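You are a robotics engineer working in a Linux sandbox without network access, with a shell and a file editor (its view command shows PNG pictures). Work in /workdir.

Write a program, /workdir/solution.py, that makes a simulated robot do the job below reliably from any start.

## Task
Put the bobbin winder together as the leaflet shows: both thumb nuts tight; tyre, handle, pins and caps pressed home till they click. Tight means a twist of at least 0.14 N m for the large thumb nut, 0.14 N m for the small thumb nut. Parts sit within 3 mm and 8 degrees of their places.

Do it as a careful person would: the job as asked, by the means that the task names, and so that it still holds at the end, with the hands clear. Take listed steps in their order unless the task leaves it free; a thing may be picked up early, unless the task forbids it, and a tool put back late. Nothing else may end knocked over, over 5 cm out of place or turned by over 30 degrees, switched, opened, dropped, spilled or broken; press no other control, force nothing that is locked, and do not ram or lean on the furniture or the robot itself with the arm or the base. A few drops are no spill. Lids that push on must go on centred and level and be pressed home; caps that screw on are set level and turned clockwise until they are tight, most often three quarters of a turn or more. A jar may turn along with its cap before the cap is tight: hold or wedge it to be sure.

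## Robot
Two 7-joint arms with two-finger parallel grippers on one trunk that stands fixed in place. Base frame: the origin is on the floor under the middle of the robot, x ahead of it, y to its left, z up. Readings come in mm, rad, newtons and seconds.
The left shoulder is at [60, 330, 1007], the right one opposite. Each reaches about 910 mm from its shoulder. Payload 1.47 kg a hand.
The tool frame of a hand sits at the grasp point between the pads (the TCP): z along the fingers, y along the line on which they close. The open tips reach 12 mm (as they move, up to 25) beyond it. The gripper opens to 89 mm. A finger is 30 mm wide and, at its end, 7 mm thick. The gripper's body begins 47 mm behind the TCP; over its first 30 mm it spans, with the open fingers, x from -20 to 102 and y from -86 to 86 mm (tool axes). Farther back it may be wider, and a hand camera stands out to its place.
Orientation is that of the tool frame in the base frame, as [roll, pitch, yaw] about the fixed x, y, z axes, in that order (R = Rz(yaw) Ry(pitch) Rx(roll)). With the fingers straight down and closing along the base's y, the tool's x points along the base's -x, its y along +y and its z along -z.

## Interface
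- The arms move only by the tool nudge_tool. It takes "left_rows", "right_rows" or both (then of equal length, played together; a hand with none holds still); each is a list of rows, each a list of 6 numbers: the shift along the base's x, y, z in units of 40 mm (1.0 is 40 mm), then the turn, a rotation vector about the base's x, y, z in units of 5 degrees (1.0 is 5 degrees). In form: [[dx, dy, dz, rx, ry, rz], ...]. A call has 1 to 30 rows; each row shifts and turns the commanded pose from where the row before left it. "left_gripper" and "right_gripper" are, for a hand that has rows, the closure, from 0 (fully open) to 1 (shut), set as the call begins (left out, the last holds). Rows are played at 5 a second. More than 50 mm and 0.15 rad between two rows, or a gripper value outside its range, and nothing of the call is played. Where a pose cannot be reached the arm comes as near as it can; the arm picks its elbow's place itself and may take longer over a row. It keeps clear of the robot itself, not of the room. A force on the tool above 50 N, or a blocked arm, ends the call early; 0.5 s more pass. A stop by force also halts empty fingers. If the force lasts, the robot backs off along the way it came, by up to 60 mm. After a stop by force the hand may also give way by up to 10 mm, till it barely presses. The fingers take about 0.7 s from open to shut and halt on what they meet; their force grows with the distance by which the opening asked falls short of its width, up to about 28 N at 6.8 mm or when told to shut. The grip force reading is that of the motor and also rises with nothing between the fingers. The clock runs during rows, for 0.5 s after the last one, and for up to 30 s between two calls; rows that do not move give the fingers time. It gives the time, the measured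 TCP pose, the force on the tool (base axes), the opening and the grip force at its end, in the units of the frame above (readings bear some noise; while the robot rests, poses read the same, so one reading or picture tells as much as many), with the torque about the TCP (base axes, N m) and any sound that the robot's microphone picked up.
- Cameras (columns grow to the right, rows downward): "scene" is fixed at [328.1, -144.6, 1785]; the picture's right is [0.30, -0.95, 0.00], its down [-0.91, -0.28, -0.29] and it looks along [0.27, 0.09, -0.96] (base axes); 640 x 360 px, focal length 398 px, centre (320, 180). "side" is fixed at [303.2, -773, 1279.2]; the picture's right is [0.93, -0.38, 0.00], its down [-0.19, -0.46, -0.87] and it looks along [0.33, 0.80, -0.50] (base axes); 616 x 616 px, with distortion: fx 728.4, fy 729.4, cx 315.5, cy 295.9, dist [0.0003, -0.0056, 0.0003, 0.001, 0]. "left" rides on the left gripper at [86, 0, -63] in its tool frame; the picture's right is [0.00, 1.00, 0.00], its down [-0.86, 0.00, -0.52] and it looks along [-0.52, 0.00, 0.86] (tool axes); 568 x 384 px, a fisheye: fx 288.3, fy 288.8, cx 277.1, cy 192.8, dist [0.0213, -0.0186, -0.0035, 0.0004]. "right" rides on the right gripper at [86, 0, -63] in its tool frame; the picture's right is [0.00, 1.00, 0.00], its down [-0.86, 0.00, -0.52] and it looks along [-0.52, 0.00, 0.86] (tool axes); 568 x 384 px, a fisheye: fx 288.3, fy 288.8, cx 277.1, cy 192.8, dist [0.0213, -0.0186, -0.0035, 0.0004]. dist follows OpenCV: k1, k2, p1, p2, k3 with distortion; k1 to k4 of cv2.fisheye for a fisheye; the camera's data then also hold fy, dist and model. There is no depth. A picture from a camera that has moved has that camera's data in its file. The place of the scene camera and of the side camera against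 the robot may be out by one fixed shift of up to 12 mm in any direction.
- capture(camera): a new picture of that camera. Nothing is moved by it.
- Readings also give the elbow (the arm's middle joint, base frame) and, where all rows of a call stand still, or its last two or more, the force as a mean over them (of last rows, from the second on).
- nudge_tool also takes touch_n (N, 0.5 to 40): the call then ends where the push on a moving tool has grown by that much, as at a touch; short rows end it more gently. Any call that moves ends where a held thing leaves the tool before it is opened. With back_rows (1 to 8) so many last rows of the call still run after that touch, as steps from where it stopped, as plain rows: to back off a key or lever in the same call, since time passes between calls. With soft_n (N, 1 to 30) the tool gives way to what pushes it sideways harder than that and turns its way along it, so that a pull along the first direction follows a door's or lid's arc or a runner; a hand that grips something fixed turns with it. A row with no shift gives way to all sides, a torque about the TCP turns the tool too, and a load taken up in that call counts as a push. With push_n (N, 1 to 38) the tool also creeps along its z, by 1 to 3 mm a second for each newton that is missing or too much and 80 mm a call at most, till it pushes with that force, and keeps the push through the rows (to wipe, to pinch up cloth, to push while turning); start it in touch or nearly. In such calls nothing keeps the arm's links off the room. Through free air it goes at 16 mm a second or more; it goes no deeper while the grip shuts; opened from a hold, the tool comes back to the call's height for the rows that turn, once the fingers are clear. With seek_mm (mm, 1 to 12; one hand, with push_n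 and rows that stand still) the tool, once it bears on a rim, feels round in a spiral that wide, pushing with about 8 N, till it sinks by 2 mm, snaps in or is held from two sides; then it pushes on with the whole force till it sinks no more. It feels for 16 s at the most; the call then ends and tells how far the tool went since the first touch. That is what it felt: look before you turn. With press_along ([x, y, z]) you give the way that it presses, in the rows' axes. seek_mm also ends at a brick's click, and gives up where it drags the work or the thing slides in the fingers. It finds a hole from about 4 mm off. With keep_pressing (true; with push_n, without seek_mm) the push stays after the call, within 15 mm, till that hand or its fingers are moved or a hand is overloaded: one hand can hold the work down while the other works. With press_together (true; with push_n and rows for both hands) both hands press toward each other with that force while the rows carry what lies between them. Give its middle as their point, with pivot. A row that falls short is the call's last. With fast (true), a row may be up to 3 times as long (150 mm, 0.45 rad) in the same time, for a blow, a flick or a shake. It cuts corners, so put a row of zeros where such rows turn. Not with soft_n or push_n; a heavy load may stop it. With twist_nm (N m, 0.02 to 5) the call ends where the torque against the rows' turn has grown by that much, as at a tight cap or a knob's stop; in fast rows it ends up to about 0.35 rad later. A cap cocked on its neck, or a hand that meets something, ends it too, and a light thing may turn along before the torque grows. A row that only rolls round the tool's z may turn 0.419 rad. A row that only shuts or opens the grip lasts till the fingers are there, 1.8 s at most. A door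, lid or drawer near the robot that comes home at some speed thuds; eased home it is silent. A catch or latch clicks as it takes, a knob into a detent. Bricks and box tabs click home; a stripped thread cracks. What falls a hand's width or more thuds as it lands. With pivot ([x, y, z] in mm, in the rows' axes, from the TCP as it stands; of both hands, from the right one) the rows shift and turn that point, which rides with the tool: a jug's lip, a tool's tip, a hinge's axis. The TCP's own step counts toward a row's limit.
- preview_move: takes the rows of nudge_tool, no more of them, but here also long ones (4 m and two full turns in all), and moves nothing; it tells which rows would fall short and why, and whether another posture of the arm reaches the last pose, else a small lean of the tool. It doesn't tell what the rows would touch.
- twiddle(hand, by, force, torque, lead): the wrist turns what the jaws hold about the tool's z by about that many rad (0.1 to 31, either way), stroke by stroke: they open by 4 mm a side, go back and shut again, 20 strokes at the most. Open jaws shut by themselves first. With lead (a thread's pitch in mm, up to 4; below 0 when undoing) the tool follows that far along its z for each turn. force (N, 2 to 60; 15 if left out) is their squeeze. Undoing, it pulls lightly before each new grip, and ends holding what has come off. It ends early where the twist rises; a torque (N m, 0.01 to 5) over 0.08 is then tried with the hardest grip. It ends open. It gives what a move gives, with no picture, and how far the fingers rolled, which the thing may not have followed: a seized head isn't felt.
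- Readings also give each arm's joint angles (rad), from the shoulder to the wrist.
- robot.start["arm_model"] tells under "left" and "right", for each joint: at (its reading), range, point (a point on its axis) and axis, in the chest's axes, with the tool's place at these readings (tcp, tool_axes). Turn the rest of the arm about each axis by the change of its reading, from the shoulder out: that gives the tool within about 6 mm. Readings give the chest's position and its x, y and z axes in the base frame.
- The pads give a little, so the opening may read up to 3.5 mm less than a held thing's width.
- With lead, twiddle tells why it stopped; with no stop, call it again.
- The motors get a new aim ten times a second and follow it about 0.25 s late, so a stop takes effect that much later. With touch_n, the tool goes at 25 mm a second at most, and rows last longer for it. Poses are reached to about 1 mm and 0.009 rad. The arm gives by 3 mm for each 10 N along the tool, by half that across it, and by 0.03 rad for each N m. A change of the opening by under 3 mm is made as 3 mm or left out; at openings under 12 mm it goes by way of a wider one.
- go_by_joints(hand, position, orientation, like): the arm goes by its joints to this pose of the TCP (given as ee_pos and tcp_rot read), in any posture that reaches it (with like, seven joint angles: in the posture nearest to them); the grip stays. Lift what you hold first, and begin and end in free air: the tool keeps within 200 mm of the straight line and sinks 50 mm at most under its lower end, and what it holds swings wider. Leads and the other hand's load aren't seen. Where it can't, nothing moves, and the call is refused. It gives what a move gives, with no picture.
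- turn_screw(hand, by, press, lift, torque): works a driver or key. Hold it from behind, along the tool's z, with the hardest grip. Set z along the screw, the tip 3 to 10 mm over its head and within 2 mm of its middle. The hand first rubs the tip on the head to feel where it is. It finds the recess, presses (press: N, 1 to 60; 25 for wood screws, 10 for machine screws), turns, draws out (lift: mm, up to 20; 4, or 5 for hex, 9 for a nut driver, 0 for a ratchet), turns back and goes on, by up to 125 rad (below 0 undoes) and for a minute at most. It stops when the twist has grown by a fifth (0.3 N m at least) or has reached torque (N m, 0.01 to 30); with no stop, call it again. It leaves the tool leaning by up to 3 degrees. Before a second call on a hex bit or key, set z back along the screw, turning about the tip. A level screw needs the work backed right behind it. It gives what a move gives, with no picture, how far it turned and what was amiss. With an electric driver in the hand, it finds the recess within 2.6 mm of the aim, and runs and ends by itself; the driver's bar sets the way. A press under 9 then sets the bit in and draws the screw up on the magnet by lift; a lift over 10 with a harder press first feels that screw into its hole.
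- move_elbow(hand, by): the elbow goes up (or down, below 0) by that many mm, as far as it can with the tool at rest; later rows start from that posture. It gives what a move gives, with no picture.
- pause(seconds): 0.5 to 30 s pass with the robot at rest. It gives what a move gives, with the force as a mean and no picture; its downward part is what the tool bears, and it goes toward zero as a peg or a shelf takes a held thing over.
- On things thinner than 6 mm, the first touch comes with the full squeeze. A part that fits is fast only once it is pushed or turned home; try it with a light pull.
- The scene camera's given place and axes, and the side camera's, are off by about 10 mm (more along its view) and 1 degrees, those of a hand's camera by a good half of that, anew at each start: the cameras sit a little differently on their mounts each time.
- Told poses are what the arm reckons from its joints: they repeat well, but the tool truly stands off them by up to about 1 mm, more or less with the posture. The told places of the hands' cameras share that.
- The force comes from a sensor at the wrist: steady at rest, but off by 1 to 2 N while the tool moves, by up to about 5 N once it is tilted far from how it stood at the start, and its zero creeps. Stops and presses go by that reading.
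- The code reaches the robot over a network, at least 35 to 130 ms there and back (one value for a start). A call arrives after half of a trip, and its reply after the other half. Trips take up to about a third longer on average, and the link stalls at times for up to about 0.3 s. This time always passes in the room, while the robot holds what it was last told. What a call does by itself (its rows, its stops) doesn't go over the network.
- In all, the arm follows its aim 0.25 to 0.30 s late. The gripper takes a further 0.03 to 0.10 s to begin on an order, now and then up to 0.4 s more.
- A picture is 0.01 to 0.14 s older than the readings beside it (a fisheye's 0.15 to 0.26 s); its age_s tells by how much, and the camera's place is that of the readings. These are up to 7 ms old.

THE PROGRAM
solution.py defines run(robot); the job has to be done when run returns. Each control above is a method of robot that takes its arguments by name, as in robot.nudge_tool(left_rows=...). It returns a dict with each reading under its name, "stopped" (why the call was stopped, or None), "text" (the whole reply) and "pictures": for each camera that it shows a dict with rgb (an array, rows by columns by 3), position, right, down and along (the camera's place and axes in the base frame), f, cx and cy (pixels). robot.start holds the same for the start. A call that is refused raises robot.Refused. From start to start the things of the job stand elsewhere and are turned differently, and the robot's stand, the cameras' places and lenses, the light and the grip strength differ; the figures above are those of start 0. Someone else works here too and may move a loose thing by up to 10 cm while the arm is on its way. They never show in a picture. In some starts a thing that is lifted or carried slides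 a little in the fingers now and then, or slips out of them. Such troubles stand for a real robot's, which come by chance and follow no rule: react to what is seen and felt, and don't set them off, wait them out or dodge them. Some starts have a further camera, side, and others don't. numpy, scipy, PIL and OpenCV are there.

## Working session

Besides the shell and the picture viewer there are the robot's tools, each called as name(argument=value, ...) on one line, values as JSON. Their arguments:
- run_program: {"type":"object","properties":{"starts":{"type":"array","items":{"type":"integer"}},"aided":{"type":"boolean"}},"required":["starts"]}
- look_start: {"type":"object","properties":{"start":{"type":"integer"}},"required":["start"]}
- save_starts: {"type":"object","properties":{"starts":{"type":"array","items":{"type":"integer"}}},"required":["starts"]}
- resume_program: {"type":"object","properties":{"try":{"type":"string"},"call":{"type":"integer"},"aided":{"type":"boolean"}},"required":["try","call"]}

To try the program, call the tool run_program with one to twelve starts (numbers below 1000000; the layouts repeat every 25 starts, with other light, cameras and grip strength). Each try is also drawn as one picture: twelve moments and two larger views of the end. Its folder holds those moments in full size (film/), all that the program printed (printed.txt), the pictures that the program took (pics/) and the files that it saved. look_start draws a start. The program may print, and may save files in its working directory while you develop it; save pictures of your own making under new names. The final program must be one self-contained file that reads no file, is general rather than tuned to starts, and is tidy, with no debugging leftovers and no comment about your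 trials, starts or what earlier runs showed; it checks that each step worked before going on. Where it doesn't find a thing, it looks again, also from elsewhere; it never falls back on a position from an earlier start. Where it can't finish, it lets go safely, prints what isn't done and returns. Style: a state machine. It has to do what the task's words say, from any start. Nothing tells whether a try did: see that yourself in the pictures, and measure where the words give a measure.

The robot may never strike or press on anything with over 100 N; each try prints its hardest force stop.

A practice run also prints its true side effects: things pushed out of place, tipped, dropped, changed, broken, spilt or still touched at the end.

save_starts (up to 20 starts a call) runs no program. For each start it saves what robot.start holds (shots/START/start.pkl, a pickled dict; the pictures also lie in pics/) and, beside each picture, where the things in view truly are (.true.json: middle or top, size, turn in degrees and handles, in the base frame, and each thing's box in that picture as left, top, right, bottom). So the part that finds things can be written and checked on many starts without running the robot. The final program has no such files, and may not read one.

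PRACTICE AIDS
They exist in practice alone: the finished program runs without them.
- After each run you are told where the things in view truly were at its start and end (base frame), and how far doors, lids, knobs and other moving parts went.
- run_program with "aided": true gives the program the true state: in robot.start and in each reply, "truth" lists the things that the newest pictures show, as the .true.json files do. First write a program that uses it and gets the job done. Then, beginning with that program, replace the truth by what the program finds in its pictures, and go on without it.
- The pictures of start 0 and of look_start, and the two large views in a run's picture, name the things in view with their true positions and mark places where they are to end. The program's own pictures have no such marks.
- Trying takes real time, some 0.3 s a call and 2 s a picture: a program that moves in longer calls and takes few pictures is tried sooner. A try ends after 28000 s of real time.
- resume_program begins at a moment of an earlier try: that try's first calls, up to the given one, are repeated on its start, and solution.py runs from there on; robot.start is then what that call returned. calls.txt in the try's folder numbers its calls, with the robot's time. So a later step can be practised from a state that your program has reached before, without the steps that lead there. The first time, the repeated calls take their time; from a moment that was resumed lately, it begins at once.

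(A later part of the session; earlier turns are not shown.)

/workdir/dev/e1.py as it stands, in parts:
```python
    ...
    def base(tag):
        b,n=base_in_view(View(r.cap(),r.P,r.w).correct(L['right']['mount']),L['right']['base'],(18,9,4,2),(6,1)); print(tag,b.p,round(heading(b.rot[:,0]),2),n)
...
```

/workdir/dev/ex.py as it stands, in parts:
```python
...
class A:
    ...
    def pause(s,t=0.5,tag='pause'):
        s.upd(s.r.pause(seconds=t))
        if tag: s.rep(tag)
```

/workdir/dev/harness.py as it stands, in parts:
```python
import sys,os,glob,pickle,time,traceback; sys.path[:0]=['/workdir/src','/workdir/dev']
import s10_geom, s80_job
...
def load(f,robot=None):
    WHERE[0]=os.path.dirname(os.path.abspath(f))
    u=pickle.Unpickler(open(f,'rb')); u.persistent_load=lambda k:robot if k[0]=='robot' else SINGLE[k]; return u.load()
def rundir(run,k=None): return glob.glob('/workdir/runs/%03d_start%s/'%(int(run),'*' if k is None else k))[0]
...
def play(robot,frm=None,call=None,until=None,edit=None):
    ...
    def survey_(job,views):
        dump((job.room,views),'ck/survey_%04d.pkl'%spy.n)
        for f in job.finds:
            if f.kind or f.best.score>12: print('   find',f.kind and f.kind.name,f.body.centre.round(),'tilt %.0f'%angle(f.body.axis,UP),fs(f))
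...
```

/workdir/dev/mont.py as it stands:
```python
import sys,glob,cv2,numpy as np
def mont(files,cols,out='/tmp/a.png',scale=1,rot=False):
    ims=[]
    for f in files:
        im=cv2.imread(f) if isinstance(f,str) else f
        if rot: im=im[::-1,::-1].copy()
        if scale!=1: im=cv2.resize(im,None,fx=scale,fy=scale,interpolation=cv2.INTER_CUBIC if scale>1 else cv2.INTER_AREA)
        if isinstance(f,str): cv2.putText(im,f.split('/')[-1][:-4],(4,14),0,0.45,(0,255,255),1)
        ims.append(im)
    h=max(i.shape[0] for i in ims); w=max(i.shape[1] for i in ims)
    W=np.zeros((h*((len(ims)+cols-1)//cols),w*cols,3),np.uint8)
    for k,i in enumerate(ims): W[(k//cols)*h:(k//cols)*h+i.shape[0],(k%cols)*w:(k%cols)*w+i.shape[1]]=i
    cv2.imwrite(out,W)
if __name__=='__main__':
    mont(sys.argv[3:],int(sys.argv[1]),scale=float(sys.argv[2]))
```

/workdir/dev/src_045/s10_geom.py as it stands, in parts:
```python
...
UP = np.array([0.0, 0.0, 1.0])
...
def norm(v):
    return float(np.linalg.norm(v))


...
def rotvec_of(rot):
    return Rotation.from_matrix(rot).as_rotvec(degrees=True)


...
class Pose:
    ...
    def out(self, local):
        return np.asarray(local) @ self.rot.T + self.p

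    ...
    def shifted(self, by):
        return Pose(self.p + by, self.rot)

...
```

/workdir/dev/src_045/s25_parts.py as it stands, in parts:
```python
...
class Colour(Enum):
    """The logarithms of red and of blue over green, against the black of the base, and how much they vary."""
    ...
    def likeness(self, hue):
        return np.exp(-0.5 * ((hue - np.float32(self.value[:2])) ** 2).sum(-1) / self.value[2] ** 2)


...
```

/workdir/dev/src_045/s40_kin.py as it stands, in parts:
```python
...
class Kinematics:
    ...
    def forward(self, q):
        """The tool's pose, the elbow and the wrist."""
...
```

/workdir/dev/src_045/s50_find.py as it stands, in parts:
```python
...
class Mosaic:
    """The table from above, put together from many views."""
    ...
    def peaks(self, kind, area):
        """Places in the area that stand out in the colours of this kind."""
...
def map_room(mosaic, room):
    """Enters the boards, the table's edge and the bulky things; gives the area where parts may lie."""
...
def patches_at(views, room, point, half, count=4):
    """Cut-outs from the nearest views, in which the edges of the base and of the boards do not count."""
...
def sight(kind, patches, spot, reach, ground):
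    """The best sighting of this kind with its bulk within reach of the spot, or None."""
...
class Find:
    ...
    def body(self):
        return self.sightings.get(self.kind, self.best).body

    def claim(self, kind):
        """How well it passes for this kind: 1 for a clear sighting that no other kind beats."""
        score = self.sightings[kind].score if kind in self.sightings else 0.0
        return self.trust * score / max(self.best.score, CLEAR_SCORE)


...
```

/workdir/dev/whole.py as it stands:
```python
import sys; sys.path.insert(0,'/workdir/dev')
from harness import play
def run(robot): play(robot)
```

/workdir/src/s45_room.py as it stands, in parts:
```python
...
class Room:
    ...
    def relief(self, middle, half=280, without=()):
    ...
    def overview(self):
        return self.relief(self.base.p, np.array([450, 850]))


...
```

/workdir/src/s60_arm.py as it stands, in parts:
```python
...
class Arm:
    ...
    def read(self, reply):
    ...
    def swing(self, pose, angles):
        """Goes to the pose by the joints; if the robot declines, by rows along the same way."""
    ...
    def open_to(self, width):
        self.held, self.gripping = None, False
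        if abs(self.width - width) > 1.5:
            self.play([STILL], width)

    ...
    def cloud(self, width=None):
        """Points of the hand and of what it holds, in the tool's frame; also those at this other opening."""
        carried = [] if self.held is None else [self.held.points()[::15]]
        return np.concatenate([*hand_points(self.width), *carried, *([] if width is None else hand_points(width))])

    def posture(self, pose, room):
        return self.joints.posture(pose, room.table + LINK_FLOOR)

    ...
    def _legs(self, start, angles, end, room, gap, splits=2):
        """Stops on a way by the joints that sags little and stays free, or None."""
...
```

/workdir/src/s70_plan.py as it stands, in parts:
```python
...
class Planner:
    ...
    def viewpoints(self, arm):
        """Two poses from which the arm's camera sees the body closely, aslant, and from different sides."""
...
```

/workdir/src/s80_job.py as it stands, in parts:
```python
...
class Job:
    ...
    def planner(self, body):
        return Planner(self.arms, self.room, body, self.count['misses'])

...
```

View /tmp/a.png

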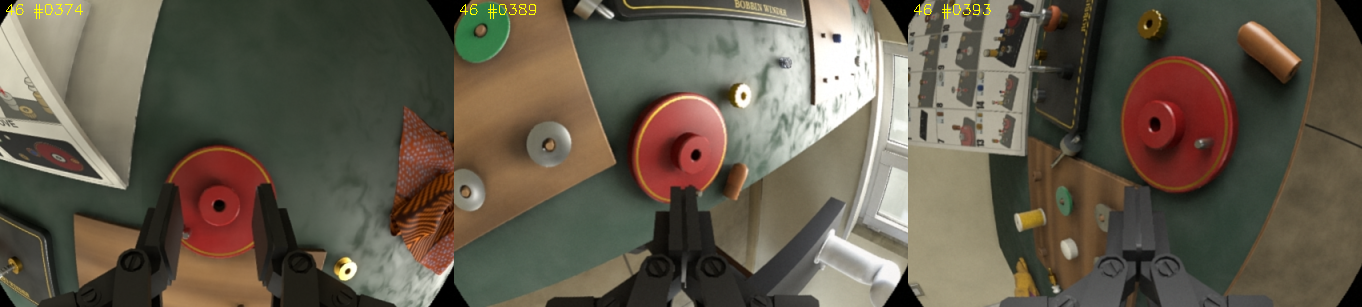

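```bash
cd /workdir && cat src/s50_find.py; ls runs/052_start46/ck | grep survey_
```

```text
from s45_room import *
# ----------------------------------------------------------------------------
# Finding things on the table
# ----------------------------------------------------------------------------

LEAST_SCORE, CLEAR_SCORE = 5.0, 18.0


class Mosaic:
    """The table from above, put together from many views."""

    CELL = 2.0

    def __init__(self, views, room):
        x, y, _ = room.base.p
        self.grid = ground_grid((x - 330, x + 260), (y - 720, y + 720), room.table + BOARD_THICK, self.CELL)
        sums, weights = np.zeros(self.grid.shape[:2] + (5,)), np.zeros(self.grid.shape[:2])
        for view in views:
            uv = view.project(self.grid)
            steepness = (view.eye.p[2] - self.grid[..., 2]) / np.linalg.norm(view.eye.p - self.grid, axis=-1)
            shown = (sample(view.usable(), uv) == 255) & (steepness > 0.62)
            nearest = ndimage.distance_transform_edt(~shown, return_distances=False, return_indices=True)
            rgb = sample(cv2.blur(view.rgb, (2, 2)), uv + 0.5)[tuple(nearest)]
            tones = self._tones(rgb)
            oddness = np.linalg.norm(tones - self._tones(cv2.medianBlur(rgb, 23)), axis=2) / 0.2
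            soft = cv2.GaussianBlur(tones, (0, 0), 1.0)
            slope = np.linalg.norm(cv2.morphologyEx(soft, cv2.MORPH_GRADIENT, np.ones((3, 3), np.uint8)), axis=2)
            layers = np.dstack([tones[..., :2] - view.cast, np.minimum(oddness, 1.5), slope, rgb.min(2) > GLARE])
            weight = shown * steepness ** 40
            sums += weight[..., None] * layers
            weights += weight
        sums = (sums / (weights[..., None] + 1e-30)).astype(np.float32)
        self.known, self.hue = weights > 0, sums[..., :2]
        self.oddness, self.slope, self.glare = np.moveaxis(sums[..., 2:], 2, 0)

    @staticmethod
    def _tones(rgb):
        return np.dstack([hue_of(rgb), 0.5 * np.log(rgb.mean(2, dtype=np.float32) + 8)])

    def at(self, image, points):
        return sample(image, ((points[..., :2] - self.grid[0, 0, :2]) / self.CELL)[..., ::-1])

    def covered_by(self, top, half):
        return (np.abs(top.into(self.grid)[..., :2]) < half).all(-1)

    def board(self, side):
        """The top of the board on this side (a mask), or None."""
        wood = cv2.GaussianBlur((Colour.BOARD.likeness(self.hue) * side).astype(np.float32), (0, 0), 1.0)
        rim = np.array([[t, s][::way] for way in (1, -1) for s in (1, -1) for t in np.linspace(-0.9, 0.9, 30)])
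        outward = np.trunc(rim)

        def contrast(x, reach):
            top = Pose(np.r_[x[:2], 0], turn([0, 0, x[2]]))
            rings = np.array([np.c_[rim * BOARD_HALF + step * outward, np.zeros(len(rim))] for step in (-reach, reach)])
            inside, outside = self.at(wood, top.out(rings)).mean(1)
            return inside - outside

        mass = cv2.blur(wood, (int(2 * BOARD_HALF.min() / self.CELL),) * 2, borderType=cv2.BORDER_CONSTANT)
        middle = self.grid[np.unravel_index(mass.argmax(), mass.shape)]
        x = np.r_[middle[:2], 0]
        for reach, turning in ((20, 10), (12, 4), (6, 2), (4, 1), (3, 0.4), (3, 0.2)):
            steps = np.array(list(itertools.product(range(-2, 3), repeat=3))) * [2 * turning, 2 * turning, turning]
            scores = np.array([contrast(x + step, reach) for step in steps])
            x = x + steps[scores > scores.max() - 0.004].mean(0)
        return Pose(np.r_[x[:2], middle[2]], turn([0, 0, x[2]])) if contrast(x, 5) > 0.3 else None

    def top(self, room):
        """Where the table's top is bare, or bears only boards and parts."""
        plates = self.covered_by(room.base, BASE_HALF + 8)
        for top, _ in room.boards:
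            plates |= self.covered_by(top, BOARD_HALF + 8)
        around = (cv2.dilate(plates.astype(np.uint8), disc_kernel(20)) > 0) & ~plates & self.known
        bare = np.linalg.norm(self.hue - np.median(self.hue[around], 0), axis=2) < 0.25
        bare &= self.slope < 0.045 + np.median(self.slope[around])
        top = (plates | (bare | (Colour.RED.likeness(self.hue) > 0.6)) & self.known).astype(np.uint8)
        labels = ndimage.label(cv2.morphologyEx(top, cv2.MORPH_OPEN, disc_kernel(3)))[0]
        top = ndimage.binary_fill_holes(np.isin(labels, labels[plates & (labels > 0)])).astype(np.uint8)
        return cv2.morphologyEx(top, cv2.MORPH_CLOSE, disc_kernel(20)) > 0

    def peaks(self, kind, area):
        """Places in the area that stand out in the colours of this kind."""
        likeness = np.max([0.5 * self.glare] + [colour.likeness(self.hue) for colour in kind.colours], 0)
        plain = kind.shape.radius < 20
        score = likeness * (np.maximum(self.oddness - 0.25, 0) if plain else 1.0) * area
        score = cv2.GaussianBlur(score.astype(np.float32), (0, 0), max(0.5 * kind.shape.radius, 4) / self.CELL)
        tops = (score == cv2.dilate(score, disc_kernel(5))) & (score > 0.025)
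        return self.grid[tops][np.argsort(-score[tops])]


def map_room(mosaic, room):
    """Enters the boards, the table's edge and the bulky things; gives the area where parts may lie."""
    aside = room.base.into(mosaic.grid)[..., 1]
    boards = zip((mosaic.board(aside > 0), mosaic.board(aside < 0)), BOARD_PEGS)
    room.boards = [(top, pegs) for top, pegs in boards if top is not None]
    top = mosaic.top(room)
    room.front = float(np.median(mosaic.grid[top.argmax(0), 0, 0][top.any(0)]))
    beyond = ~top & mosaic.known & (mosaic.grid[..., 0] > room.front + 40)
    beyond = cv2.morphologyEx(beyond.astype(np.uint8), cv2.MORPH_OPEN, disc_kernel(5)) > 0
    depth = ndimage.distance_transform_edt(~top) * mosaic.CELL
    room.bulky = np.c_[mosaic.grid[beyond][:, :2], room.table + np.minimum(6 + 1.9 * depth[beyond], 320)]
    return (cv2.dilate(top.astype(np.uint8), disc_kernel(6)) > 0) & ~beyond


@cache
def attitudes(kind):
    """Directions of the axis in which a loose part of this kind may be found, by families."""
    shape, families = kind.shape, []
    for tilt in shape.rests:
        if kind.reversible and tilt > 91:
            continue
        if 0 < tilt < 180:
            span = 180 if kind.reversible and tilt > 89 else 360
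            yaws = np.linspace(0, span, int(np.ceil(np.radians(span) * shape.size / 4)), endpoint=False)
            families.append([level(yaw) * sind(tilt) + UP * cosd(tilt) for yaw in yaws])
        else:
            lean = min(28, np.degrees(np.arctan(BOARD_THICK / shape.radius)))
            families.append([UP * cosd(tilt)])
            families.append([level(yaw) * sind(lean) + UP * cosd(tilt - lean) for yaw in range(0, 360, 45)])
    return families


def patches_at(views, room, point, half, count=4):
    """Cut-outs from the nearest views, in which the edges of the base and of the boards do not count."""
    showing = [view for view in views if view.shows(point[None])[0]]
    patches = [Patch(view, point, half) for view in sorted(showing, key=lambda view: norm(view.eye.p - point))[:count]]
    for patch in patches:
        patch.ignore(room.rims())
    return patches


@dataclass(eq=False)
class Sighting:
    body: Body
    match: float
    colour: float
    score: float


def unrest(body, ground):
    """By how many mm the body misses lying at rest on the ground, be it too deep or without support."""
    points = body.points()[::5]
    clearance = points[:, 2] - ground.under(points, 2)
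    offsets = (points - body.centre - body.shape.balance * body.axis)[:, :2]
    sides = offsets @ np.array([level(a)[:2] for a in range(0, 360, 45)]).T > 2.5
    floating = np.where(sides, clearance[:, None], np.inf).min(0).max()
    return max(floating, -(points[:, 2] - ground.under(points, -4)).min(), 0)


def sighting(kind, patches, fit, ground, trust):
    """Weighs a fit by its outline, its colour, and by whether the body would rest there."""
    flip = -1 if kind.reversible and fit.axis[2] < 0 else 1
    body = Body(kind.shape, fit.centre, flip * fit.axis, kind)
    colour = colour_share(kind, patches, fit)
    doubt = np.clip(0.22 * (unrest(body, ground) - 1.0), 0, 0.55)
    if ground.under(body.centre, -7) > ground.floor + BASE_THICK - 1:
        trust *= 0.65   # the lettering on the base passes for many things
    return Sighting(body, fit.match, colour, trust * (fit.evidence + 6) * min(colour / 0.35, 1) * (1 - doubt))


def laid_flat(shape, fit, table):
    """The nearest pose in which the shape lies on the table, or a whole number of boards above it."""
    tilt = min(shape.rests, key=lambda tilt: abs(tilt - angle(fit.axis, UP)))
    axis = level(heading(fit.axis)) * sind(tilt) + UP * cosd(tilt)
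    boards = max(np.round((fit.centre[2] - shape.depth(axis) - table) / BOARD_THICK), 0)
    return Fit(np.r_[fit.centre[:2], table + boards * BOARD_THICK + shape.depth(axis)], axis)


def settle(kind, patches, starts, ground):
    """The best sighting that these rough fits lead to, free or laid flat; nothing could prop up a very slight tilt."""
    shape, found = kind.shape, []
    for start in starts:
        free = refine(shape, patches, start, (2.0, 1.4, 1.0, 0.8))
        level_start = laid_flat(shape, free, ground.floor)
        flat = refine(shape, patches, level_start, (1.4, 1.0, 0.8), (3, 3, 0.25), 0.1)
        if abs(level_start.axis[2]) > 0.99 and angle(free.axis, level_start.axis) < min(150 / shape.radius, 12):
            free = refine(shape, patches, Fit(free.centre, level_start.axis), (1.0, 0.8), lean=0.1)
        found += [sighting(kind, patches, free, ground, 0.9), sighting(kind, patches, flat, ground, 1.0)]
    return max(found, key=lambda seen: seen.score, default=None)


def sight(kind, patches, spot, reach, ground):
    """The best sighting of this kind with its bulk within reach of the spot, or None."""
    shape, steps = kind.shape, np.linspace(-reach, reach, 2 * int(reach / 2) + 1)
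    lifts = np.arange(ground.under(spot, -12), ground.under(spot, 12) + 10, 4)[:8]
    shifts = np.array(list(itertools.product(spot[0] + steps, spot[1] + steps, lifts)))

    def rough(axis):
        centres = shifts + UP * shape.depth(axis) - shape.balance * axis * [1, 1, 0]
        scores = scan(shape, patches, centres, axis)
        return Fit(centres[scores.argmax()], axis, evidence=scores.max() / len(patches))

    def best(axes):
        return sorted(map(rough, axes), key=lambda fit: -fit.evidence)

    starts = []
    for family in attitudes(kind):
        fits = best(family)
        starts += fits[:1] + [fit for fit in fits if angle(fit.axis, fits[0].axis) > 120][:1]
    if shape.height > 30:
        for axis in [start.axis for start in starts if abs(start.axis[2]) < 0.6]:
            starts += best(level(heading(axis) + yaw) * sind(angle(axis, UP) + tip) + UP * cosd(angle(axis, UP) + tip)
                           for yaw in (-3, 0, 3) for tip in (-16, -9, 9, 16))[:1]
    least = max(0.6 * max(start.evidence for start in starts), 2)
    return settle(kind, patches, [start for start in starts if start.evidence > least], ground)


def overlap(first, second):
    """Whether two bodies claim the same room, more than by touching."""
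    if norm(first.centre - second.centre) > first.shape.size + second.shape.size:
        return False
    for a, b in ((first, second), (second, first)):
        offsets = a.points()[::11] - b.centre
        along = offsets @ b.axis
        aside = np.sqrt(np.maximum((offsets ** 2).sum(1) - along ** 2, 0))
        if np.mean(aside < b.shape.girth(along, 1.0)) > 0.25:
            return True
    return False


@dataclass(eq=False)
class Find:
    """Something that lies about, with its best sighting as each kind that it might be."""

    sightings: dict
    kind: Kind = None   # what it is taken for
    close: bool = False  # whether it has been seen from near by
    trust: float = 1.0  # sinks when it cannot be picked up

    @property
    def best(self):
        return max(self.sightings.values(), key=lambda seen: seen.score)

    @property
    def body(self):
        return self.sightings.get(self.kind, self.best).body

    def claim(self, kind):
        """How well it passes for this kind: 1 for a clear sighting that no other kind beats."""
        score = self.sightings[kind].score if kind in self.sightings else 0.0
        return self.trust * score / max(self.best.score, CLEAR_SCORE)


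def gather(sightings, room):
    """Puts sightings of the same thing together, and leaves out those of what is on the base already."""
    finds = []
    for seen in sorted((seen for seen in sightings if seen and seen.score > LEAST_SCORE), key=lambda seen: -seen.score):
        if not any(overlap(body, seen.body) for body in room.mounted()):
            find = next((find for find in finds if overlap(find.best.body, seen.body)), None)
            if find is None:
                finds.append(Find({seen.body.kind: seen}))
            else:
                find.sightings.setdefault(seen.body.kind, seen)
    return finds


def identify(finds, kinds):
    """Shares out the kinds, one for each part that is still loose, in the way that suits the finds best."""
    claims = np.array([[find.claim(kind) for kind in kinds] for find in finds]).reshape(len(finds), len(kinds))
    for find in finds:
        find.kind = None
    for row, col in zip(*linear_sum_assignment(-claims)):
        finds[row].kind = kinds[col] if claims[row, col] > 0 else None


def find_parts(views, mosaic, area, room, kinds):
    """Looks for these kinds at the most striking places first, and farther down the list for those still wanting."""
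    ground = room.relief(room.base.p, np.array([400, 800]), without=room.loose)
    sightings, finds, wanting = [], [], list(dict.fromkeys(kinds))
    for first, last in ((0, 14), (14, 40), (40, 100)):
        for kind in wanting:
            reach = 8 + 0.15 * kind.shape.height
            for spot in mosaic.peaks(kind, area)[first:last]:
                patches = patches_at(views, room, spot, kind.shape.size + abs(kind.shape.balance) + reach + 16)
                if len(patches) > 1:
                    sightings.append(sight(kind, patches, spot, reach, ground))
        finds = gather(sightings, room)
        identify(finds, kinds)
        wanting = [kind for kind in wanting
                   if sum(find.kind is kind and find.claim(kind) > 0.85 for find in finds) < kinds.count(kind)]
    return finds


def find_again(find, views, room, kinds):
    """What close views show where the find was, tried as every kind of a like colour; None if nothing is there."""
    old = find.body
    spot = old.centre + old.shape.balance * old.axis
    ground = room.relief(spot, 150, without=room.loose)
    alike = [kind for kind in dict.fromkeys(kinds)
             if kind in find.sightings or set(kind.colours) & set(old.kind.colours)]
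    sightings = []
    for kind in alike:
        patches = patches_at(views, room, spot, kind.shape.size + abs(kind.shape.balance) + 30)
        if len(patches) > 1:
            before = [seen.body for seen in find.sightings.values() if seen.body.kind is kind]
            sightings += [sight(kind, patches, spot, 14, ground), settle(kind, patches, before, ground)]
    others = [body for body in room.loose if body is not old]
    fresh = [new for new in gather(sightings, room) if not any(overlap(new.best.body, body) for body in others)]
    return min(fresh, default=None,
               key=lambda new: norm(new.best.body.centre - old.centre) / 4 - new.claim(old.kind) * 10)


def find_crank(wheel, views, with_handle, offsets):
    """The wheel's crank as it is best seen, at one of these angles from where it was thought to be, and the match."""
    patches = [Patch(view, wheel.centre, 65) for view in views]
    start = across(wheel.axis)[0] if wheel.crank is None else wheel.crank
    shape = HANDLE.shape if with_handle else CRANK_PIN
    fits = []
    for offset in offsets:
        crank = turn(wheel.axis * offset) @ start
        foot = replace(wheel, crank=crank).crank_pin().foot
        fits.append((crank, judge(shape, patches, foot + wheel.axis * shape.height / 2, wheel.axis).match))
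    return max(fits, key=lambda fit: fit[1])


def find_on_post(step, seat, views):
    """The best sighting of the step's part anywhere between its seat and the top of its post."""
    way = step.entry - step.seat
    patches = [Patch(view, seat.centre + UP * way / 2, seat.shape.size + way / 2 + 8) for view in views]
    fits = [refine(seat.shape, patches, Fit(seat.centre + UP * lift, UP), (1.8, 1.2, 1.0, 0.8), (0.7, 0.7, 1.5), 1.0)
            for lift in np.arange(0, way + 2, 2.5)]
    if step.finish is Finish.CLICK:
        axes = [level(yaw) * sind(tilt) + UP * cosd(tilt) for tilt in (3.5, 7, 10.5) for yaw in range(0, 360, 30)]
        fits += [refine(seat.shape, patches, Fit(seat.foot + UP * 4 + axis * seat.shape.height / 2, axis),
                        (1.8, 1.2, 1.0, 0.8), (1.0, 1.0, 1.5), 2.0) for axis in axes]
    found = [Sighting(replace(seat, centre=fit.centre, axis=fit.axis), fit.match, colour_share(seat.kind, patches, fit),
                      fit.evidence + 6) for fit in fits]
    log('   on post', [(round(s.body.centre[2] - seat.centre[2], 1), round(angle(s.body.axis, UP)), round(s.match, 2), round(s.colour, 2)) for s in found[:1] + sorted(found, key=lambda s: -s.score)[:1]])  #DEV
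    return max(found, key=lambda seen: seen.score * min(seen.colour / 0.35, 1) * (1.3 if seen is found[0] else 1))


def find_pin_tip(pin, bare, views):
    """How far aside the tip of the spool pin is, which has play in its socket; this much of it has to be bare."""
    stem, height = rod(2.5, bare, 0.8), pin.shape.height
    patches = [Patch(view, pin.foot + UP * (height - bare / 2), bare / 2 + 14) for view in views]
    axes = [UP] + [unit(UP + 0.035 * level(yaw)) for yaw in range(0, 360, 60)]
    fit = max((refine(stem, patches, Fit(pin.foot + axis * (height - bare / 2), axis), spread=(1, 1, 0.5), lean=2)
               for axis in axes), key=lambda fit: fit.evidence)
    log('   tip', fit.centre + fit.axis * bare / 2 - pin.foot - UP * height, '%.2f' % fit.match)  #DEV
    return (fit.centre + fit.axis * bare / 2 - pin.foot) * [1, 1, 0] * (fit.match > 0.25)


def find_felt(felt, spool, views):
    """How far aside the felt is under the spool."""
    patches = [Patch(view, felt.centre, felt.shape.size + 16) for view in views]
    for patch in patches:
        patch.hide(spool.points()[::20])
    shifts = [np.zeros(3)] + [9 * level(yaw) for yaw in range(0, 360, 20)]
    fits = [refine(felt.shape, patches, Fit(felt.centre + shift, UP), spread=(2, 2, 0.3), lean=1) for shift in shifts]
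    scores = [(fit.evidence + 6) * min(colour_share(FELT, patches, fit) / 0.5, 1) for fit in fits]
    log('   felt', [(round(norm(fits[i].centre - felt.centre), 1), round(fits[i].match, 2), round(fits[i].evidence), round(colour_share(FELT, patches, fits[i]), 2)) for i in (0, max(range(len(fits)), key=lambda i: scores[i] - 99 * (norm(fits[i].centre - felt.centre) < 5)))])  #DEV
    return (fits[np.argmax(scores)].centre - felt.centre) * [1, 1, 0]
survey_0148.pkl
survey_0473.pkl
survey_0568.pkl
survey_0647.pkl
survey_0744.pkl
survey_0825.pkl
survey_0921.pkl
```

```bash
cd /workdir && cat > dev/t36.py <<'E'
import sys; sys.path.insert(0,'/workdir/dev')
from harness import *
ims=[]
for n in sys.argv[2:]:
    room,views=load(rundir(*sys.argv[1].split(':'))+'ck/survey_%04d.pkl'%int(n))
    m=Mosaic(views,room); area=map_room(m,room)
    pk=m.peaks(WHEEL,area); print(room.front,pk[:4].round())
    ground = room.relief(room.base.p, np.array([400, 800]), without=room.loose)
    for spot in pk[:2]:
        patches = patches_at(views, room, spot, WHEEL.shape.size + abs(WHEEL.shape.balance) + 11.6 + 16)
        s=sight(WHEEL,patches,spot,11.6,ground); print(len(patches),s and (s.body.centre,s.body.axis,s.match,s.colour,s.score))
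    print('hue at',m.at(m.hue,np.array([[[576.,172,0],[596,172,0],[556,172,0],[576,200,0]]])))
    im=np.dstack([area*90,np.clip(m.oddness,0,1)*120,Colour.RED.likeness(m.hue)*255]).astype(np.uint8)[::-1,::-1]
    ims.append(np.ascontiguousarray(im))
mont(ims,2)
E
python dev/t36.py 52:46 148 473 568 647
```

```text
507.33190943914053 [[ 865. -203.  748.]
 [ 677.  353.  748.]
 [ 725. -119.  748.]]
4 (array([ 864.36, -202.25,  756.41]), array([ 0.09, -0.02,  1.  ]), 0.5949734216020423, 0.7147468703606149, 122.61971707040931)
4 None
hue at [[[-0.22 -0.06]
  [-0.2  -0.05]
  [-0.23 -0.07]
  [-0.2  -0.05]]]
505.86105884175333 [[676. 353. 748.]
 [538. 165. 748.]
 [778. 319. 748.]]
4 None
4 (array([546.83, 161.21, 751.41]), array([-0., -0.,  1.]), 0.12873367404468924, 0.3267466764106062, -30.773029500936044)
hue at [[[0.29 0.11]
  [1.2  0.03]
  [1.2  0.04]
  [0.96 0.02]]]
503.86105884175333 [[780. 369. 748.]
 [680. 355. 748.]
 [536. 157. 748.]
 [612. 311. 748.]]
4 None
4 None
hue at [[[0.97 0.05]
  [1.   0.04]
  [1.05 0.04]
  [1.03 0.02]]]
505.86105884175333 [[676. 355. 748.]]
4 None
hue at [[[0.37 0.18]
  [1.2  0.04]
  [1.2  0.03]
  [0.98 0.03]]]
```

View /tmp/a.png

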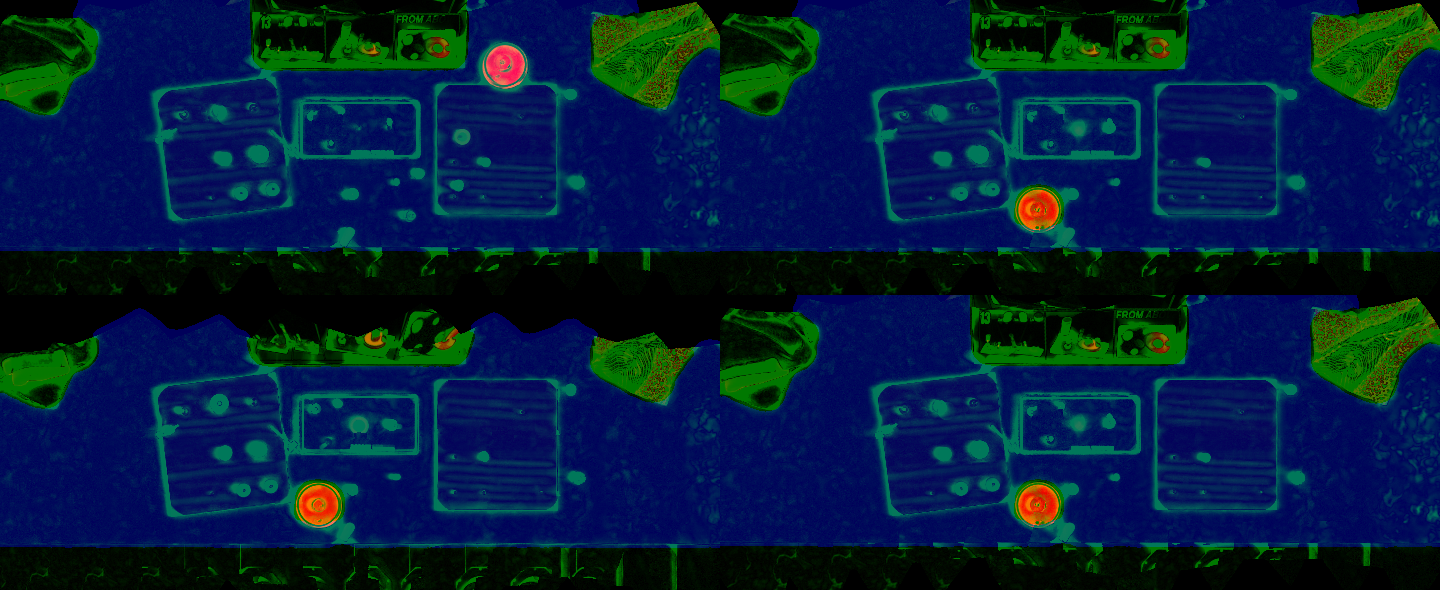

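```bash
cd /workdir && python dev/log.py 52:38 1205 1262 1 | cut -c1-170; sed -n 1222,1240p runs/052_start38/calls.txt | tr '\n' ';'; ls runs/052_start38/ck | awk -F_ '$1>1190 && $1<1260' | tr '\n' ' '
```

```text
FIT #1206 felt pad t=1812
 carried 11 lift 31 off 0.7 dq [-0.03 -0.01 0.06 -0.05 -0.07 0.06 0.03] None
 base 67 [735.75 39.53 754.83] -0.34
 held [-0.11 0.32 -0.33] 1.1 m 0.40 slid [-1.32 0.55 -1.67] 1.1 m 0.49
 #1217 foot [30.1 93.1 21.4] F [-1.1 0.9 4.1] w 33.6 t4
VERIFY #1219 felt pad t=1831
 base 54 [735.91 39.31 754.83] -0.31
 on post [(0.1, 0, 0.52, 0.6), (0.2, 0, 0.52, 0.6)]
 tip [-0.26 0.37 0.11] 0.40
Fitted: felt pad
INSPECT #1230 brass bobbin t=1842
 #1232 go_by_joints stopped (right hand): the force on the tool passed its limit at 55 N (the readings are from after the stop)
Setback in INSPECT: the right arm was stopped on its way: stopped (right hand): the force on the tool passed its limit at 55 N (the readings are from after the stop); the
RECOVER #1232 brass bobbin t=1849
INSPECT #1234 brass bobbin t=1854
 seen brass bobbin [577.2 -402.5 744.7] moved [-0.4 -0.7 -0.1] tilt 0 hd 43 m 0.45 c 0.43 brass_bobbin:28
PLAN #1243 brass bobbin t=1865
PICK #1243 brass bobbin t=1865
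 carry 3.3 grip 1.8 [r l20 to76 y-0 top o28 c1.1] [r l20 to9 y0 top o28 c0.4]
 hover [-0. 0.48 -0.04] 0.60 49
FIT #1251 brass bobbin t=1877
 carried 29 lift 22 off 1.6 dq [0.01 -0.02 -0.03 -0.02 0.02 0.04 -0.02] None
 base 81 [735.85 39. 754.83] -0.43
 held [0.51 0.14 -0.22] 0.7 m 0.49 slid [-0.4 -0.83 -3.1] 0.6 m 0.61
1222 1834.7 s go_by_joints;1223 1835.7 s go_by_joints;1224 1836.8 s go_by_joints;1225 1837.9 s pause;1226 1838.0 s capture;1227 1839.5 s go_by_joints;1228 1841.2 s go_by_joints;1229 1842.3 s pause;1230 1842.4 s capture;1231 1846.1 s go_by_joints;1232 1848.8 s go_by_joints;1233 1850.7 s nudge_tool;1234 1853.8 s go_by_joints;1235 1856.2 s go_by_joints;1236 1857.2 s nudge_tool;1237 1858.3 s pause;1238 1858.4 s capture;1239 1859.3 s nudge_tool;1240 1861.3 s go_by_joints;1196_PLAN.pkl 1206_FIT.pkl 1219_VERIFY.pkl 1230_INSPECT.pkl 1232_RECOVER.pkl 1234_INSPECT.pkl 1243_PLAN.pkl 1251_FIT.pkl 
```

```bash
cd /workdir && grep "Setback in INSPECT" runs/052_start38/out.txt; cat > dev/t37.py <<'E'
import sys; sys.path.insert(0,'/workdir/dev')
from harness import *
d=rundir(52,38)
job,_=load(d+'ck/1230_INSPECT.pkl'); j2,_=load(d+'ck/1232_RECOVER.pkl')
for j in (job,j2):
    for a in j.arms: print(a.side,a.pose.p,a.pose.rot[:,2],a.angles,a.force)
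arm=job.arms[1]; f=[f for f in job.finds if f.kind is BOBBIN][0]
poses=job.planner(f.body).viewpoints(arm); poses=sorted(poses, key=lambda pose: norm(rotvec_of(pose.rot @ arm.pose.rot.T)))
rel=job.room.overview(); cloud=arm.cloud(0); gap=lambda p:rel.gap(p.out(cloud),12)
p=poses[0]; print(p.p,p.rot[:,2],gap(p))
for rise,fall in LIFTS:
    legs=arm._legs(arm.pose.shifted(UP*rise),arm.angles,p.shifted(UP*(fall+max(30-gap(p),0))),job.room,gap)
    if legs: print(rise,fall,[(s.p,q) for s,q in legs]); break
for w in arm.joints.way(arm.pose,arm.angles,legs[0][1],9): print(w.p,w.rot[:,2],gap(w))
E
python dev/t37.py; python dev/t36.py 52:38 $(ls runs/052_start38/ck | grep survey_ | head -1 | tr -dc 0-9 | sed 's/^0*//') >/dev/null; cp /tmp/a.png /tmp/b.png; ls runs/052_start38/film | head -20
```

```text
Setback in INSPECT: the right arm was stopped on its way: stopped (right hand): the force on the tool passed its limit at 55 N (the readings are from after the stop); the commanded pose is now the measured one
left [712.7 178.2 818.1] [ 0.74 -0.21 -0.64] [ 0.15  0.68  0.06  2.05 -0.08 -0.46 -1.23] [0.8 1.8 1.2]
right [ 400.77 -479.62 1021.83] [-0. -0. -1.] [-0.41 -0.36  0.    2.23 -0.    1.26 -0.06] [-0.4 -0.3  0.7]
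left [ 399.9  479.9 1021.9] [ 0. -0. -1.] [-0.39 -0.36 -0.03  2.24 -0.01  1.26 -0.06] [0.4 1.5 0.8]
right [ 494.37 -465.42  766.03] [ 0.5  -0.   -0.87] [-0.57  0.35  0.01  2.59 -0.81 -0.37  0.8 ] [-1.1  1.7  3.6]
[ 508.38 -395.09  781.11] [ 0.71  0.29 -0.64] 17.454073075121187
0 0 [(array([ 508.38, -395.09,  793.66]), array([-0.66,  0.52,  0.06,  2.6 , -0.99, -0.84,  1.22]))]
[ 400.77 -479.62 1021.83] [ 0. -0. -1.] 258.68347877221674
[ 434.03 -527.38  982.97] [ 0.06 -0.15 -0.99] 217.5927627472671
[ 464.04 -560.16  945.63] [ 0.13 -0.25 -0.96] 178.6372550901532
[ 491.14 -574.5   908.35] [ 0.22 -0.31 -0.93] 140.46212561846494
[ 513.59 -568.78  871.15] [ 0.33 -0.3  -0.89] 103.15856897654407
[ 528.5  -543.55  836.32] [ 0.45 -0.22 -0.86] 67.96467193368403
[ 533.17 -501.92  808.33] [ 0.56 -0.09 -0.82] 39.6602274481819
[ 526.25 -449.7   792.58] [ 0.65  0.09 -0.76] 25.1831321098623
[ 508.38 -395.09  793.66] [ 0.71  0.29 -0.64] 29.999999992584208
00_0s.png
01_45s.png
02_105s.png
03_164s.png
04_292s.png
05_476s.png
06_729s.png
07_899s.png
08_1106s.png
09_1363s.png
10_1764s.png
11_2142s.png
```

View /workdir/runs/052_start38/film.png

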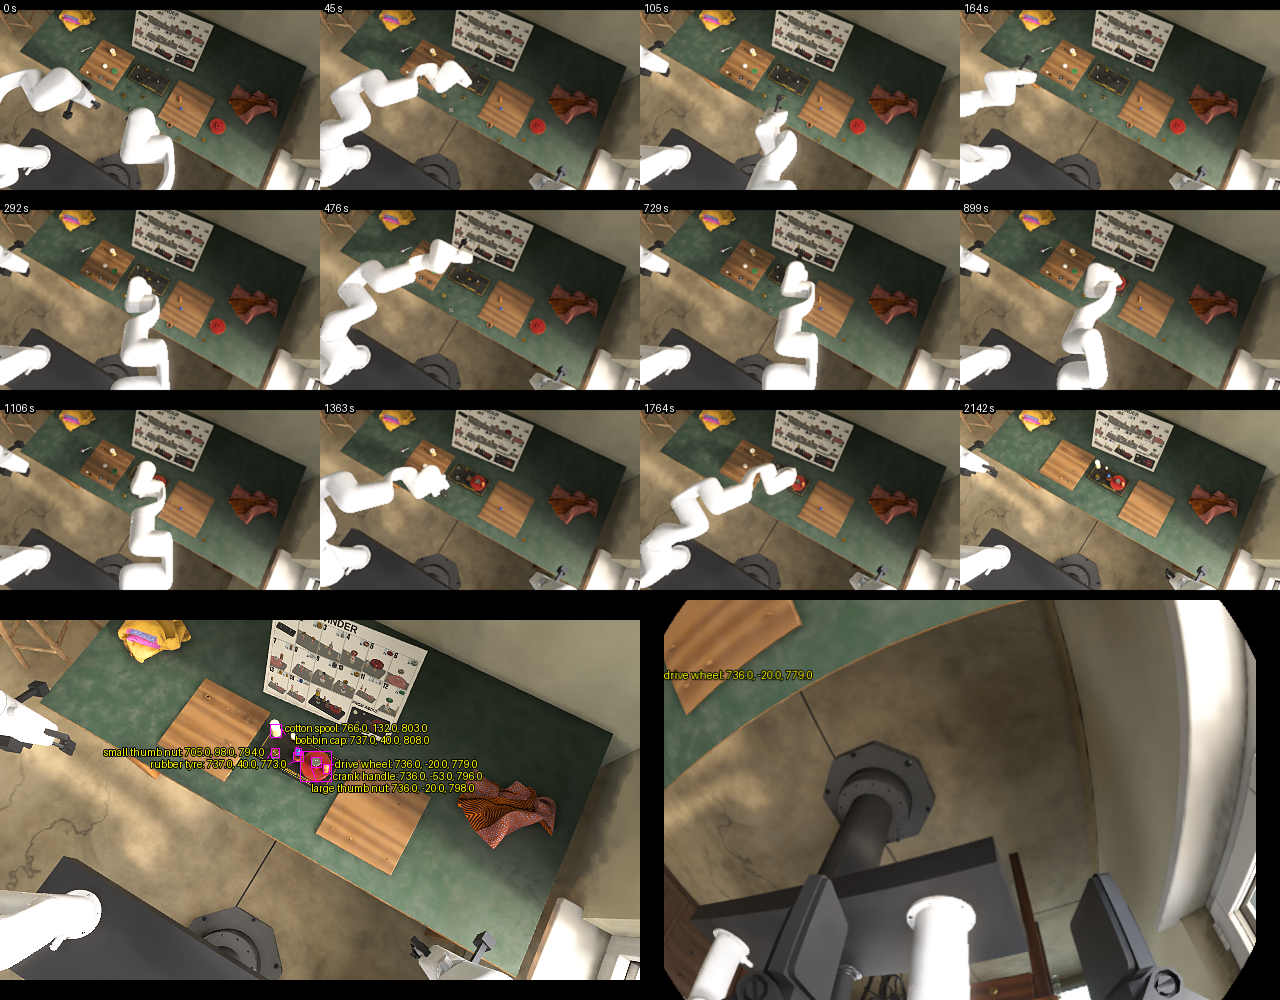

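```bash
cd /workdir && cat >> dev/t37.py <<'E'
print('---'); q0=arm.angles; q1=j2.arms[1].angles; print(arm.joints.limits.T)
for t in (1,1.1,1.2,1.3,1.4,1.5):
    P,e,w=arm.joints.forward(q0+t*(q1-q0)); print(t,q0+t*(q1-q0),P.p,P.rot[:,2],P.rot[:,0],w)
for p in poses: print(p.p,p.rot[:,2],p.rot[:,0],arm.posture(p,job.room))
print([ (f.kind and f.kind.name,f.body.centre) for f in job.finds if f.claim(BOBBIN)>0.2])
E
python dev/t37.py | sed -n '/---/,$p'
```

```text
---
[[-3.05 -2.02 -3.05 -0.05 -3.05 -1.66 -3.05]
 [ 3.05  2.06  3.05  3.16  3.05  3.11  3.05]]
1 [-0.57  0.35  0.01  2.59 -0.81 -0.37  0.8 ] [ 495.38 -465.48  766.82] [ 0.5  -0.   -0.87] [ 0.75 -0.5   0.44] [ 308.44 -485.74  943.81]
1.1 [-0.59  0.42  0.01  2.63 -0.89 -0.53  0.89] [ 486.06 -428.31  757.15] [ 0.55  0.12 -0.83] [ 0.73 -0.55  0.41] [ 291.77 -480.05  919.2 ]
1.2 [-0.6   0.49  0.01  2.67 -0.97 -0.69  0.97] [ 472.89 -389.96  755.24] [ 0.59  0.25 -0.77] [ 0.71 -0.61  0.35] [ 273.63 -472.71  897.15]
1.3 [-0.62  0.56  0.02  2.7  -1.06 -0.86  1.06] [ 456.66 -352.96  761.77] [ 0.62  0.38 -0.69] [ 0.7  -0.67  0.26] [ 254.37 -463.85  877.83]
1.4 [-0.64  0.63  0.02  2.74 -1.14 -1.02  1.14] [ 438.43 -319.95  776.74] [ 0.64  0.5  -0.58] [ 0.68 -0.72  0.14] [ 234.32 -453.6   861.37]
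1.5 [-0.65  0.7   0.02  2.77 -1.22 -1.18  1.23] [ 419.3  -293.47  799.34] [ 0.66  0.59 -0.45] [ 0.66 -0.75 -0.01] [ 213.79 -442.12  847.87]
[ 508.38 -395.09  781.11] [ 0.71  0.29 -0.64] [ 0.56 -0.79  0.26] (array([-0.7 ,  0.57,  0.11,  2.6 , -0.95, -0.84,  1.15]), 0.3621764239563161)
[ 511.69 -424.96  781.66] [ 0.76 -0.11 -0.64] [0.35 0.9  0.26] (array([-0.29,  0.54,  0.02,  2.74, -0.12, -1.01, -1.26]), 0.005581938206541582)
[('brass bobbin', array([ 577.55, -401.8 ,  744.78])), (None, array([687.19,  38.44, 764.56]))]
```

```bash
cd /workdir && cat > solution.py <<'E'
import sys; sys.path.insert(0,'/workdir/dev')
from harness import *
def run(robot):
    job,_=load(rundir(52,38)+'ck/1230_INSPECT.pkl',robot)
    for a in job.arms: a.read(robot.start); a.swing(a.home,a.joints.posture(a.home,0)[0]); a.open_to(0)
    arm=job.arms[1]; f=[f for f in job.finds if f.kind is BOBBIN][0]
    poses=job.planner(f.body).viewpoints(arm); p=sorted(poses, key=lambda pose: norm(rotvec_of(pose.rot @ arm.pose.rot.T)))[0]
    def go(pose,q):
        t=robot.pause(seconds=0.5)['clock']; q0=arm.angles
        r=robot.go_by_joints(hand='right',position=(pose.p-arm.offset).tolist(),like=q.tolist(),orientation=Rotation.from_matrix(pose.rot).as_euler('xyz').tolist()); arm.read(r)
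        print(pose.p,'dq %.2f t %.1f'%(np.abs(q-q0).max(),r['clock']-t),arm.angles-q,arm.stopped and arm.pose.p)
    qh=arm.joints.posture(arm.home,0)[0]
    for dz in (90,60,45):
        e=p.shifted(UP*dz); go(e,arm.posture(e,job.room)[0]); go(arm.home,qh)
    e=p.shifted(UP*12.5); q=arm.posture(e,job.room)[0]
    for pose,qq in list(zip(arm.joints.way(arm.pose,arm.angles,q,4),np.linspace(arm.angles,q,4)))[1:]: go(pose,qq)
    raise SystemExit('probe only')
E
```

```text
(no output)
```

run_program(starts=[38])

```text
start 38: the program crashed; ended at 45 s after 22 calls; force stops 0; side effects: none; picture: runs/053_start38/film.png
truly, at the start (base frame, mm): brass spacer middle [627.0, 17.0, 745.0], turned -110.0 degrees; brass spacer middle [515.0, -281.0, 745.0], turned -26.0 degrees; bobbin spindle middle [845.0, -25.0, 761.0], turned 12.0 degrees; brass bobbin middle [578.0, -401.0, 746.0], turned -142.0 degrees; drive wheel middle [686.0, -434.0, 753.0], turned 145.0 degrees; tension disc middle [602.0, 230.0, 758.0], turned -90.0 degrees; tension disc middle [602.0, 290.0, 758.0], turned -90.0 degrees; tension spring middle [637.0, 119.0, 746.0], turned 46.0 degrees; felt pad middle [677.0, 245.0, 758.0], turned -90.0 degrees; cotton spool middle [772.0, 315.0, 769.0], turned -90.0 degrees; rubber tyre middle [560.0, -197.0, 750.0], turned 70.0 degrees; bobbin cap middle [672.0, -210.0, 755.0], turned -90.0 degrees; large thumb nut middle [525.0, 34.0, 747.0], turned 109.0 degrees; crank handle middle [716.0, -178.0, 757.0], turned 28.0 degrees; small thumb nut middle [577.0, 118.0, 746.0], turned -32.0 degrees; spool pin middle [714.0, 484.0, 748.0], turned 35.0 degrees
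truly, at the end (base frame, mm): brass spacer middle [627.0, 17.0, 745.0], turned -110.0 degrees; brass spacer middle [515.0, -281.0, 745.0], turned -26.0 degrees; bobbin spindle middle [845.0, -25.0, 761.0], turned 12.0 degrees; brass bobbin middle [578.0, -401.0, 746.0], turned -142.0 degrees; drive wheel middle [686.0, -434.0, 753.0], turned 145.0 degrees; tension disc middle [602.0, 230.0, 758.0], turned -90.0 degrees; tension disc middle [602.0, 290.0, 758.0], turned -90.0 degrees; tension spring middle [637.0, 119.0, 746.0], turned 46.0 degrees; felt pad middle [677.0, 245.0, 758.0], turned -90.0 degrees; cotton spool middle [772.0, 315.0, 769.0], turned -90.0 degrees; rubber tyre middle [560.0, -197.0, 750.0], turned 70.0 degrees; bobbin cap middle [672.0, -210.0, 755.0], turned -90.0 degrees; large thumb nut middle [525.0, 34.0, 747.0], turned 109.0 degrees; crank handle middle [716.0, -178.0, 757.0], turned 28.0 degrees; small thumb nut middle [577.0, 118.0, 746.0], turned -32.0 degrees; spool pin middle [714.0, 484.0, 748.0], turned 35.0 degrees
[ 508.38 -395.09  871.11] dq 1.99 t 3.1 [ 0.01 -0.   -0.01 -0.    0.   -0.    0.  ] None
[ 400.1 -480.1 1021.9] dq 1.98 t 3.3 [ 0.02  0.   -0.01 -0.01 -0.01  0.    0.  ] None
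[ 508.38 -395.09  841.11] dq 2.02 t 3.0 [-0. -0.  0. -0. -0.  0.  0.] None
[ 400.1 -480.1 1021.9] dq 2.01 t 3.5 [ 0.01  0.   -0.01 -0.01 -0.    0.    0.01] None
[ 508.38 -395.09  826.11] dq 2.05 t 3.3 [-0.01 -0.    0.01 -0.01 -0.01  0.01  0.02] None
[ 400.1 -480.1 1021.9] dq 2.03 t 3.1 [ 0.02  0.   -0.01 -0.   -0.   -0.    0.  ] None
[ 481.99 -572.42  921.61] dq 0.70 t 1.7 [-0.02  0.    0.02 -0.   -0.    0.    0.  ] None
[ 531.06 -531.72  826.5 ] dq 0.70 t 1.6 [ 0.03 -0.01  0.01  0.02  0.21  0.   -0.18] None
[ 508.38 -395.09  793.61] dq 0.70 t 1.6 [-0.01 -0.    0.02  0.    0.01  0.01 -0.01] None
probe only
```

```bash
cd /workdir && cp dev/whole.py solution.py; n=$(grep -B3 "base was not seen" runs/052_start47/out.txt | head -5); echo "$n"; grep -A3 "base was not seen" runs/052_start47/out.txt; grep -B8 -A8 "wheel slipped" runs/052_start47/out.txt | cut -c1-170; grep -B6 -A6 "did not get hold" runs/052_start43/out.txt | cut -c1-170; grep -h carried runs/052*/out.txt | python -c "
import sys,re,numpy as np
R=[]
for l in sys.stdin:
    m=re.search(r'carried (\d+) lift (\d+) off ([\d.]+) dq \[(.*?)\] (.*)',l); dq=np.abs(np.array(m.group(4).split(),float)).max()
    R.append((int(m.group(1)),int(m.group(2)),float(m.group(3)),dq))
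    if R[-1][2]>4 or dq>0.8 or m.group(5).strip()!='None' or R[-1][1]>90: print(l.strip()[:200])
print(len(R),np.percentile(R,[50,90,99],axis=0))"
```

```text
    #435 tcp [ 0.2  0.1 47.1] F [ 0.4 -1.2  0.2] w 22.0  stopped in row 6 (right hand): the held thing left the tool
VERIFY #436 rubber tyre t=620 cpu=95
    #438 tcp [  0.    0.8 108.5] F [ 0.5 -1.2 -0.1] w 0.0  
Setback in VERIFY: the base was not seen where it had been
Setback in VERIFY: the base was not seen where it had been
RECOVER #453 rubber tyre t=640 cpu=96
VERIFY #454 rubber tyre t=643 cpu=97
   base 89 [687.6  -60.29 756.17] -0.22
PICK #468 drive wheel t=660 cpu=99
  carry 0.4 grip 0.4 [r l6 to100 y-3 low o38 c0.1] [r l0 to-25 y0 top o38 c0.0]
   hover [ 0.04 -0.02 -0.36] 0.52 118
    #476 tcp [  -8.8 -432.7   32.7] F [ 0.2 -1.2  0.3] w 38.0 {'touch_n': 6} 
    #477 tcp [  -8.7 -432.7   28.9] F [ 0.2 -1.   0.3] w 38.0 {'touch_n': 4} 
    #478 tcp [  -8.7 -432.7   29. ] F [-0.2 -0.9  0.6] w 30.0  
SET_DOWN #479 drive wheel t=678 cpu=99
    #480 foot [ -60.1 -268.5   38.2] F [ 0.3 -1.   0.1] w 0.0  stopped in row 10 (right hand): the held thing left the tool
Setback in SET_DOWN: the drive wheel slipped out of the fingers
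RECOVER #480 drive wheel t=681 cpu=99
INSPECT #483 drive wheel t=686 cpu=99
SURVEY #483 drive wheel t=686 cpu=99
    #487 tcp [-47.8 -69.7 282.9] F [-0.1 -1.   0.2] w 0.0  
   find drive wheel [ 640. -364.  760.] tilt 0 drive_wheel:113
   find spool pin [588. 373. 748.] tilt 99 spool_pin:80
   find cotton spool [722. 215. 770.] tilt 0 cotton_spool:78 spool_cap:6
   find spool cap [627. 215. 753.] tilt 0 spool_cap:56 tension_disc:32 large_thumb_nut:27
PICK #156 spacer t=216 cpu=50
  carry 6.0 grip 2.7 [r l35 to17 y-0 top o28 c2.3] [r l35 to-10 y0 top o28 c1.0]
   hover [-0.39 -0.35  0.03] 0.51 27
    #164 tcp [ 97.  -32.5  20.4] F [ 0.1  0.5 -0.3] w 27.9 {'touch_n': 6} 
    #165 tcp [ 96.1 -32.6  14. ] F [ 0.   0.6 -0.3] w 27.9 {'touch_n': 4} 
    #166 tcp [ 96.2 -32.6  14.2] F [-0.1  0.6 -0.4] w 0.0  
Setback in PICK: the fingers did not get hold of the spacer
RECOVER #166 spacer t=232 cpu=50
INSPECT #169 spacer t=237 cpu=50
    #170 tcp [-336.  -471.4  266.4] F [-0.2  0.3 -0.5] w 0.0  
   seen spacer [638.2   4.2 744.7] moved [-0.3 -0.3 -0.2] tilt 0 hd -66 m 0.54 c 0.64 spacer:34 brass_bobbin:14
PLAN #178 spacer t=247 cpu=51
PICK #178 spacer t=247 cpu=51
carried 22 lift 0 off 0.7 dq [ 0.78  0.37 -1.03 -0.07 -0.52 -0.17  1.07] None
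carried 19 lift 0 off 0.6 dq [ 0.86  0.33 -1.04 -0.08 -0.5  -0.21  0.85] None
234 [[17.     21.      0.9     0.11  ]
 [26.     41.      1.6     0.41  ]
 [32.67   83.      2.2     0.7269]]
```

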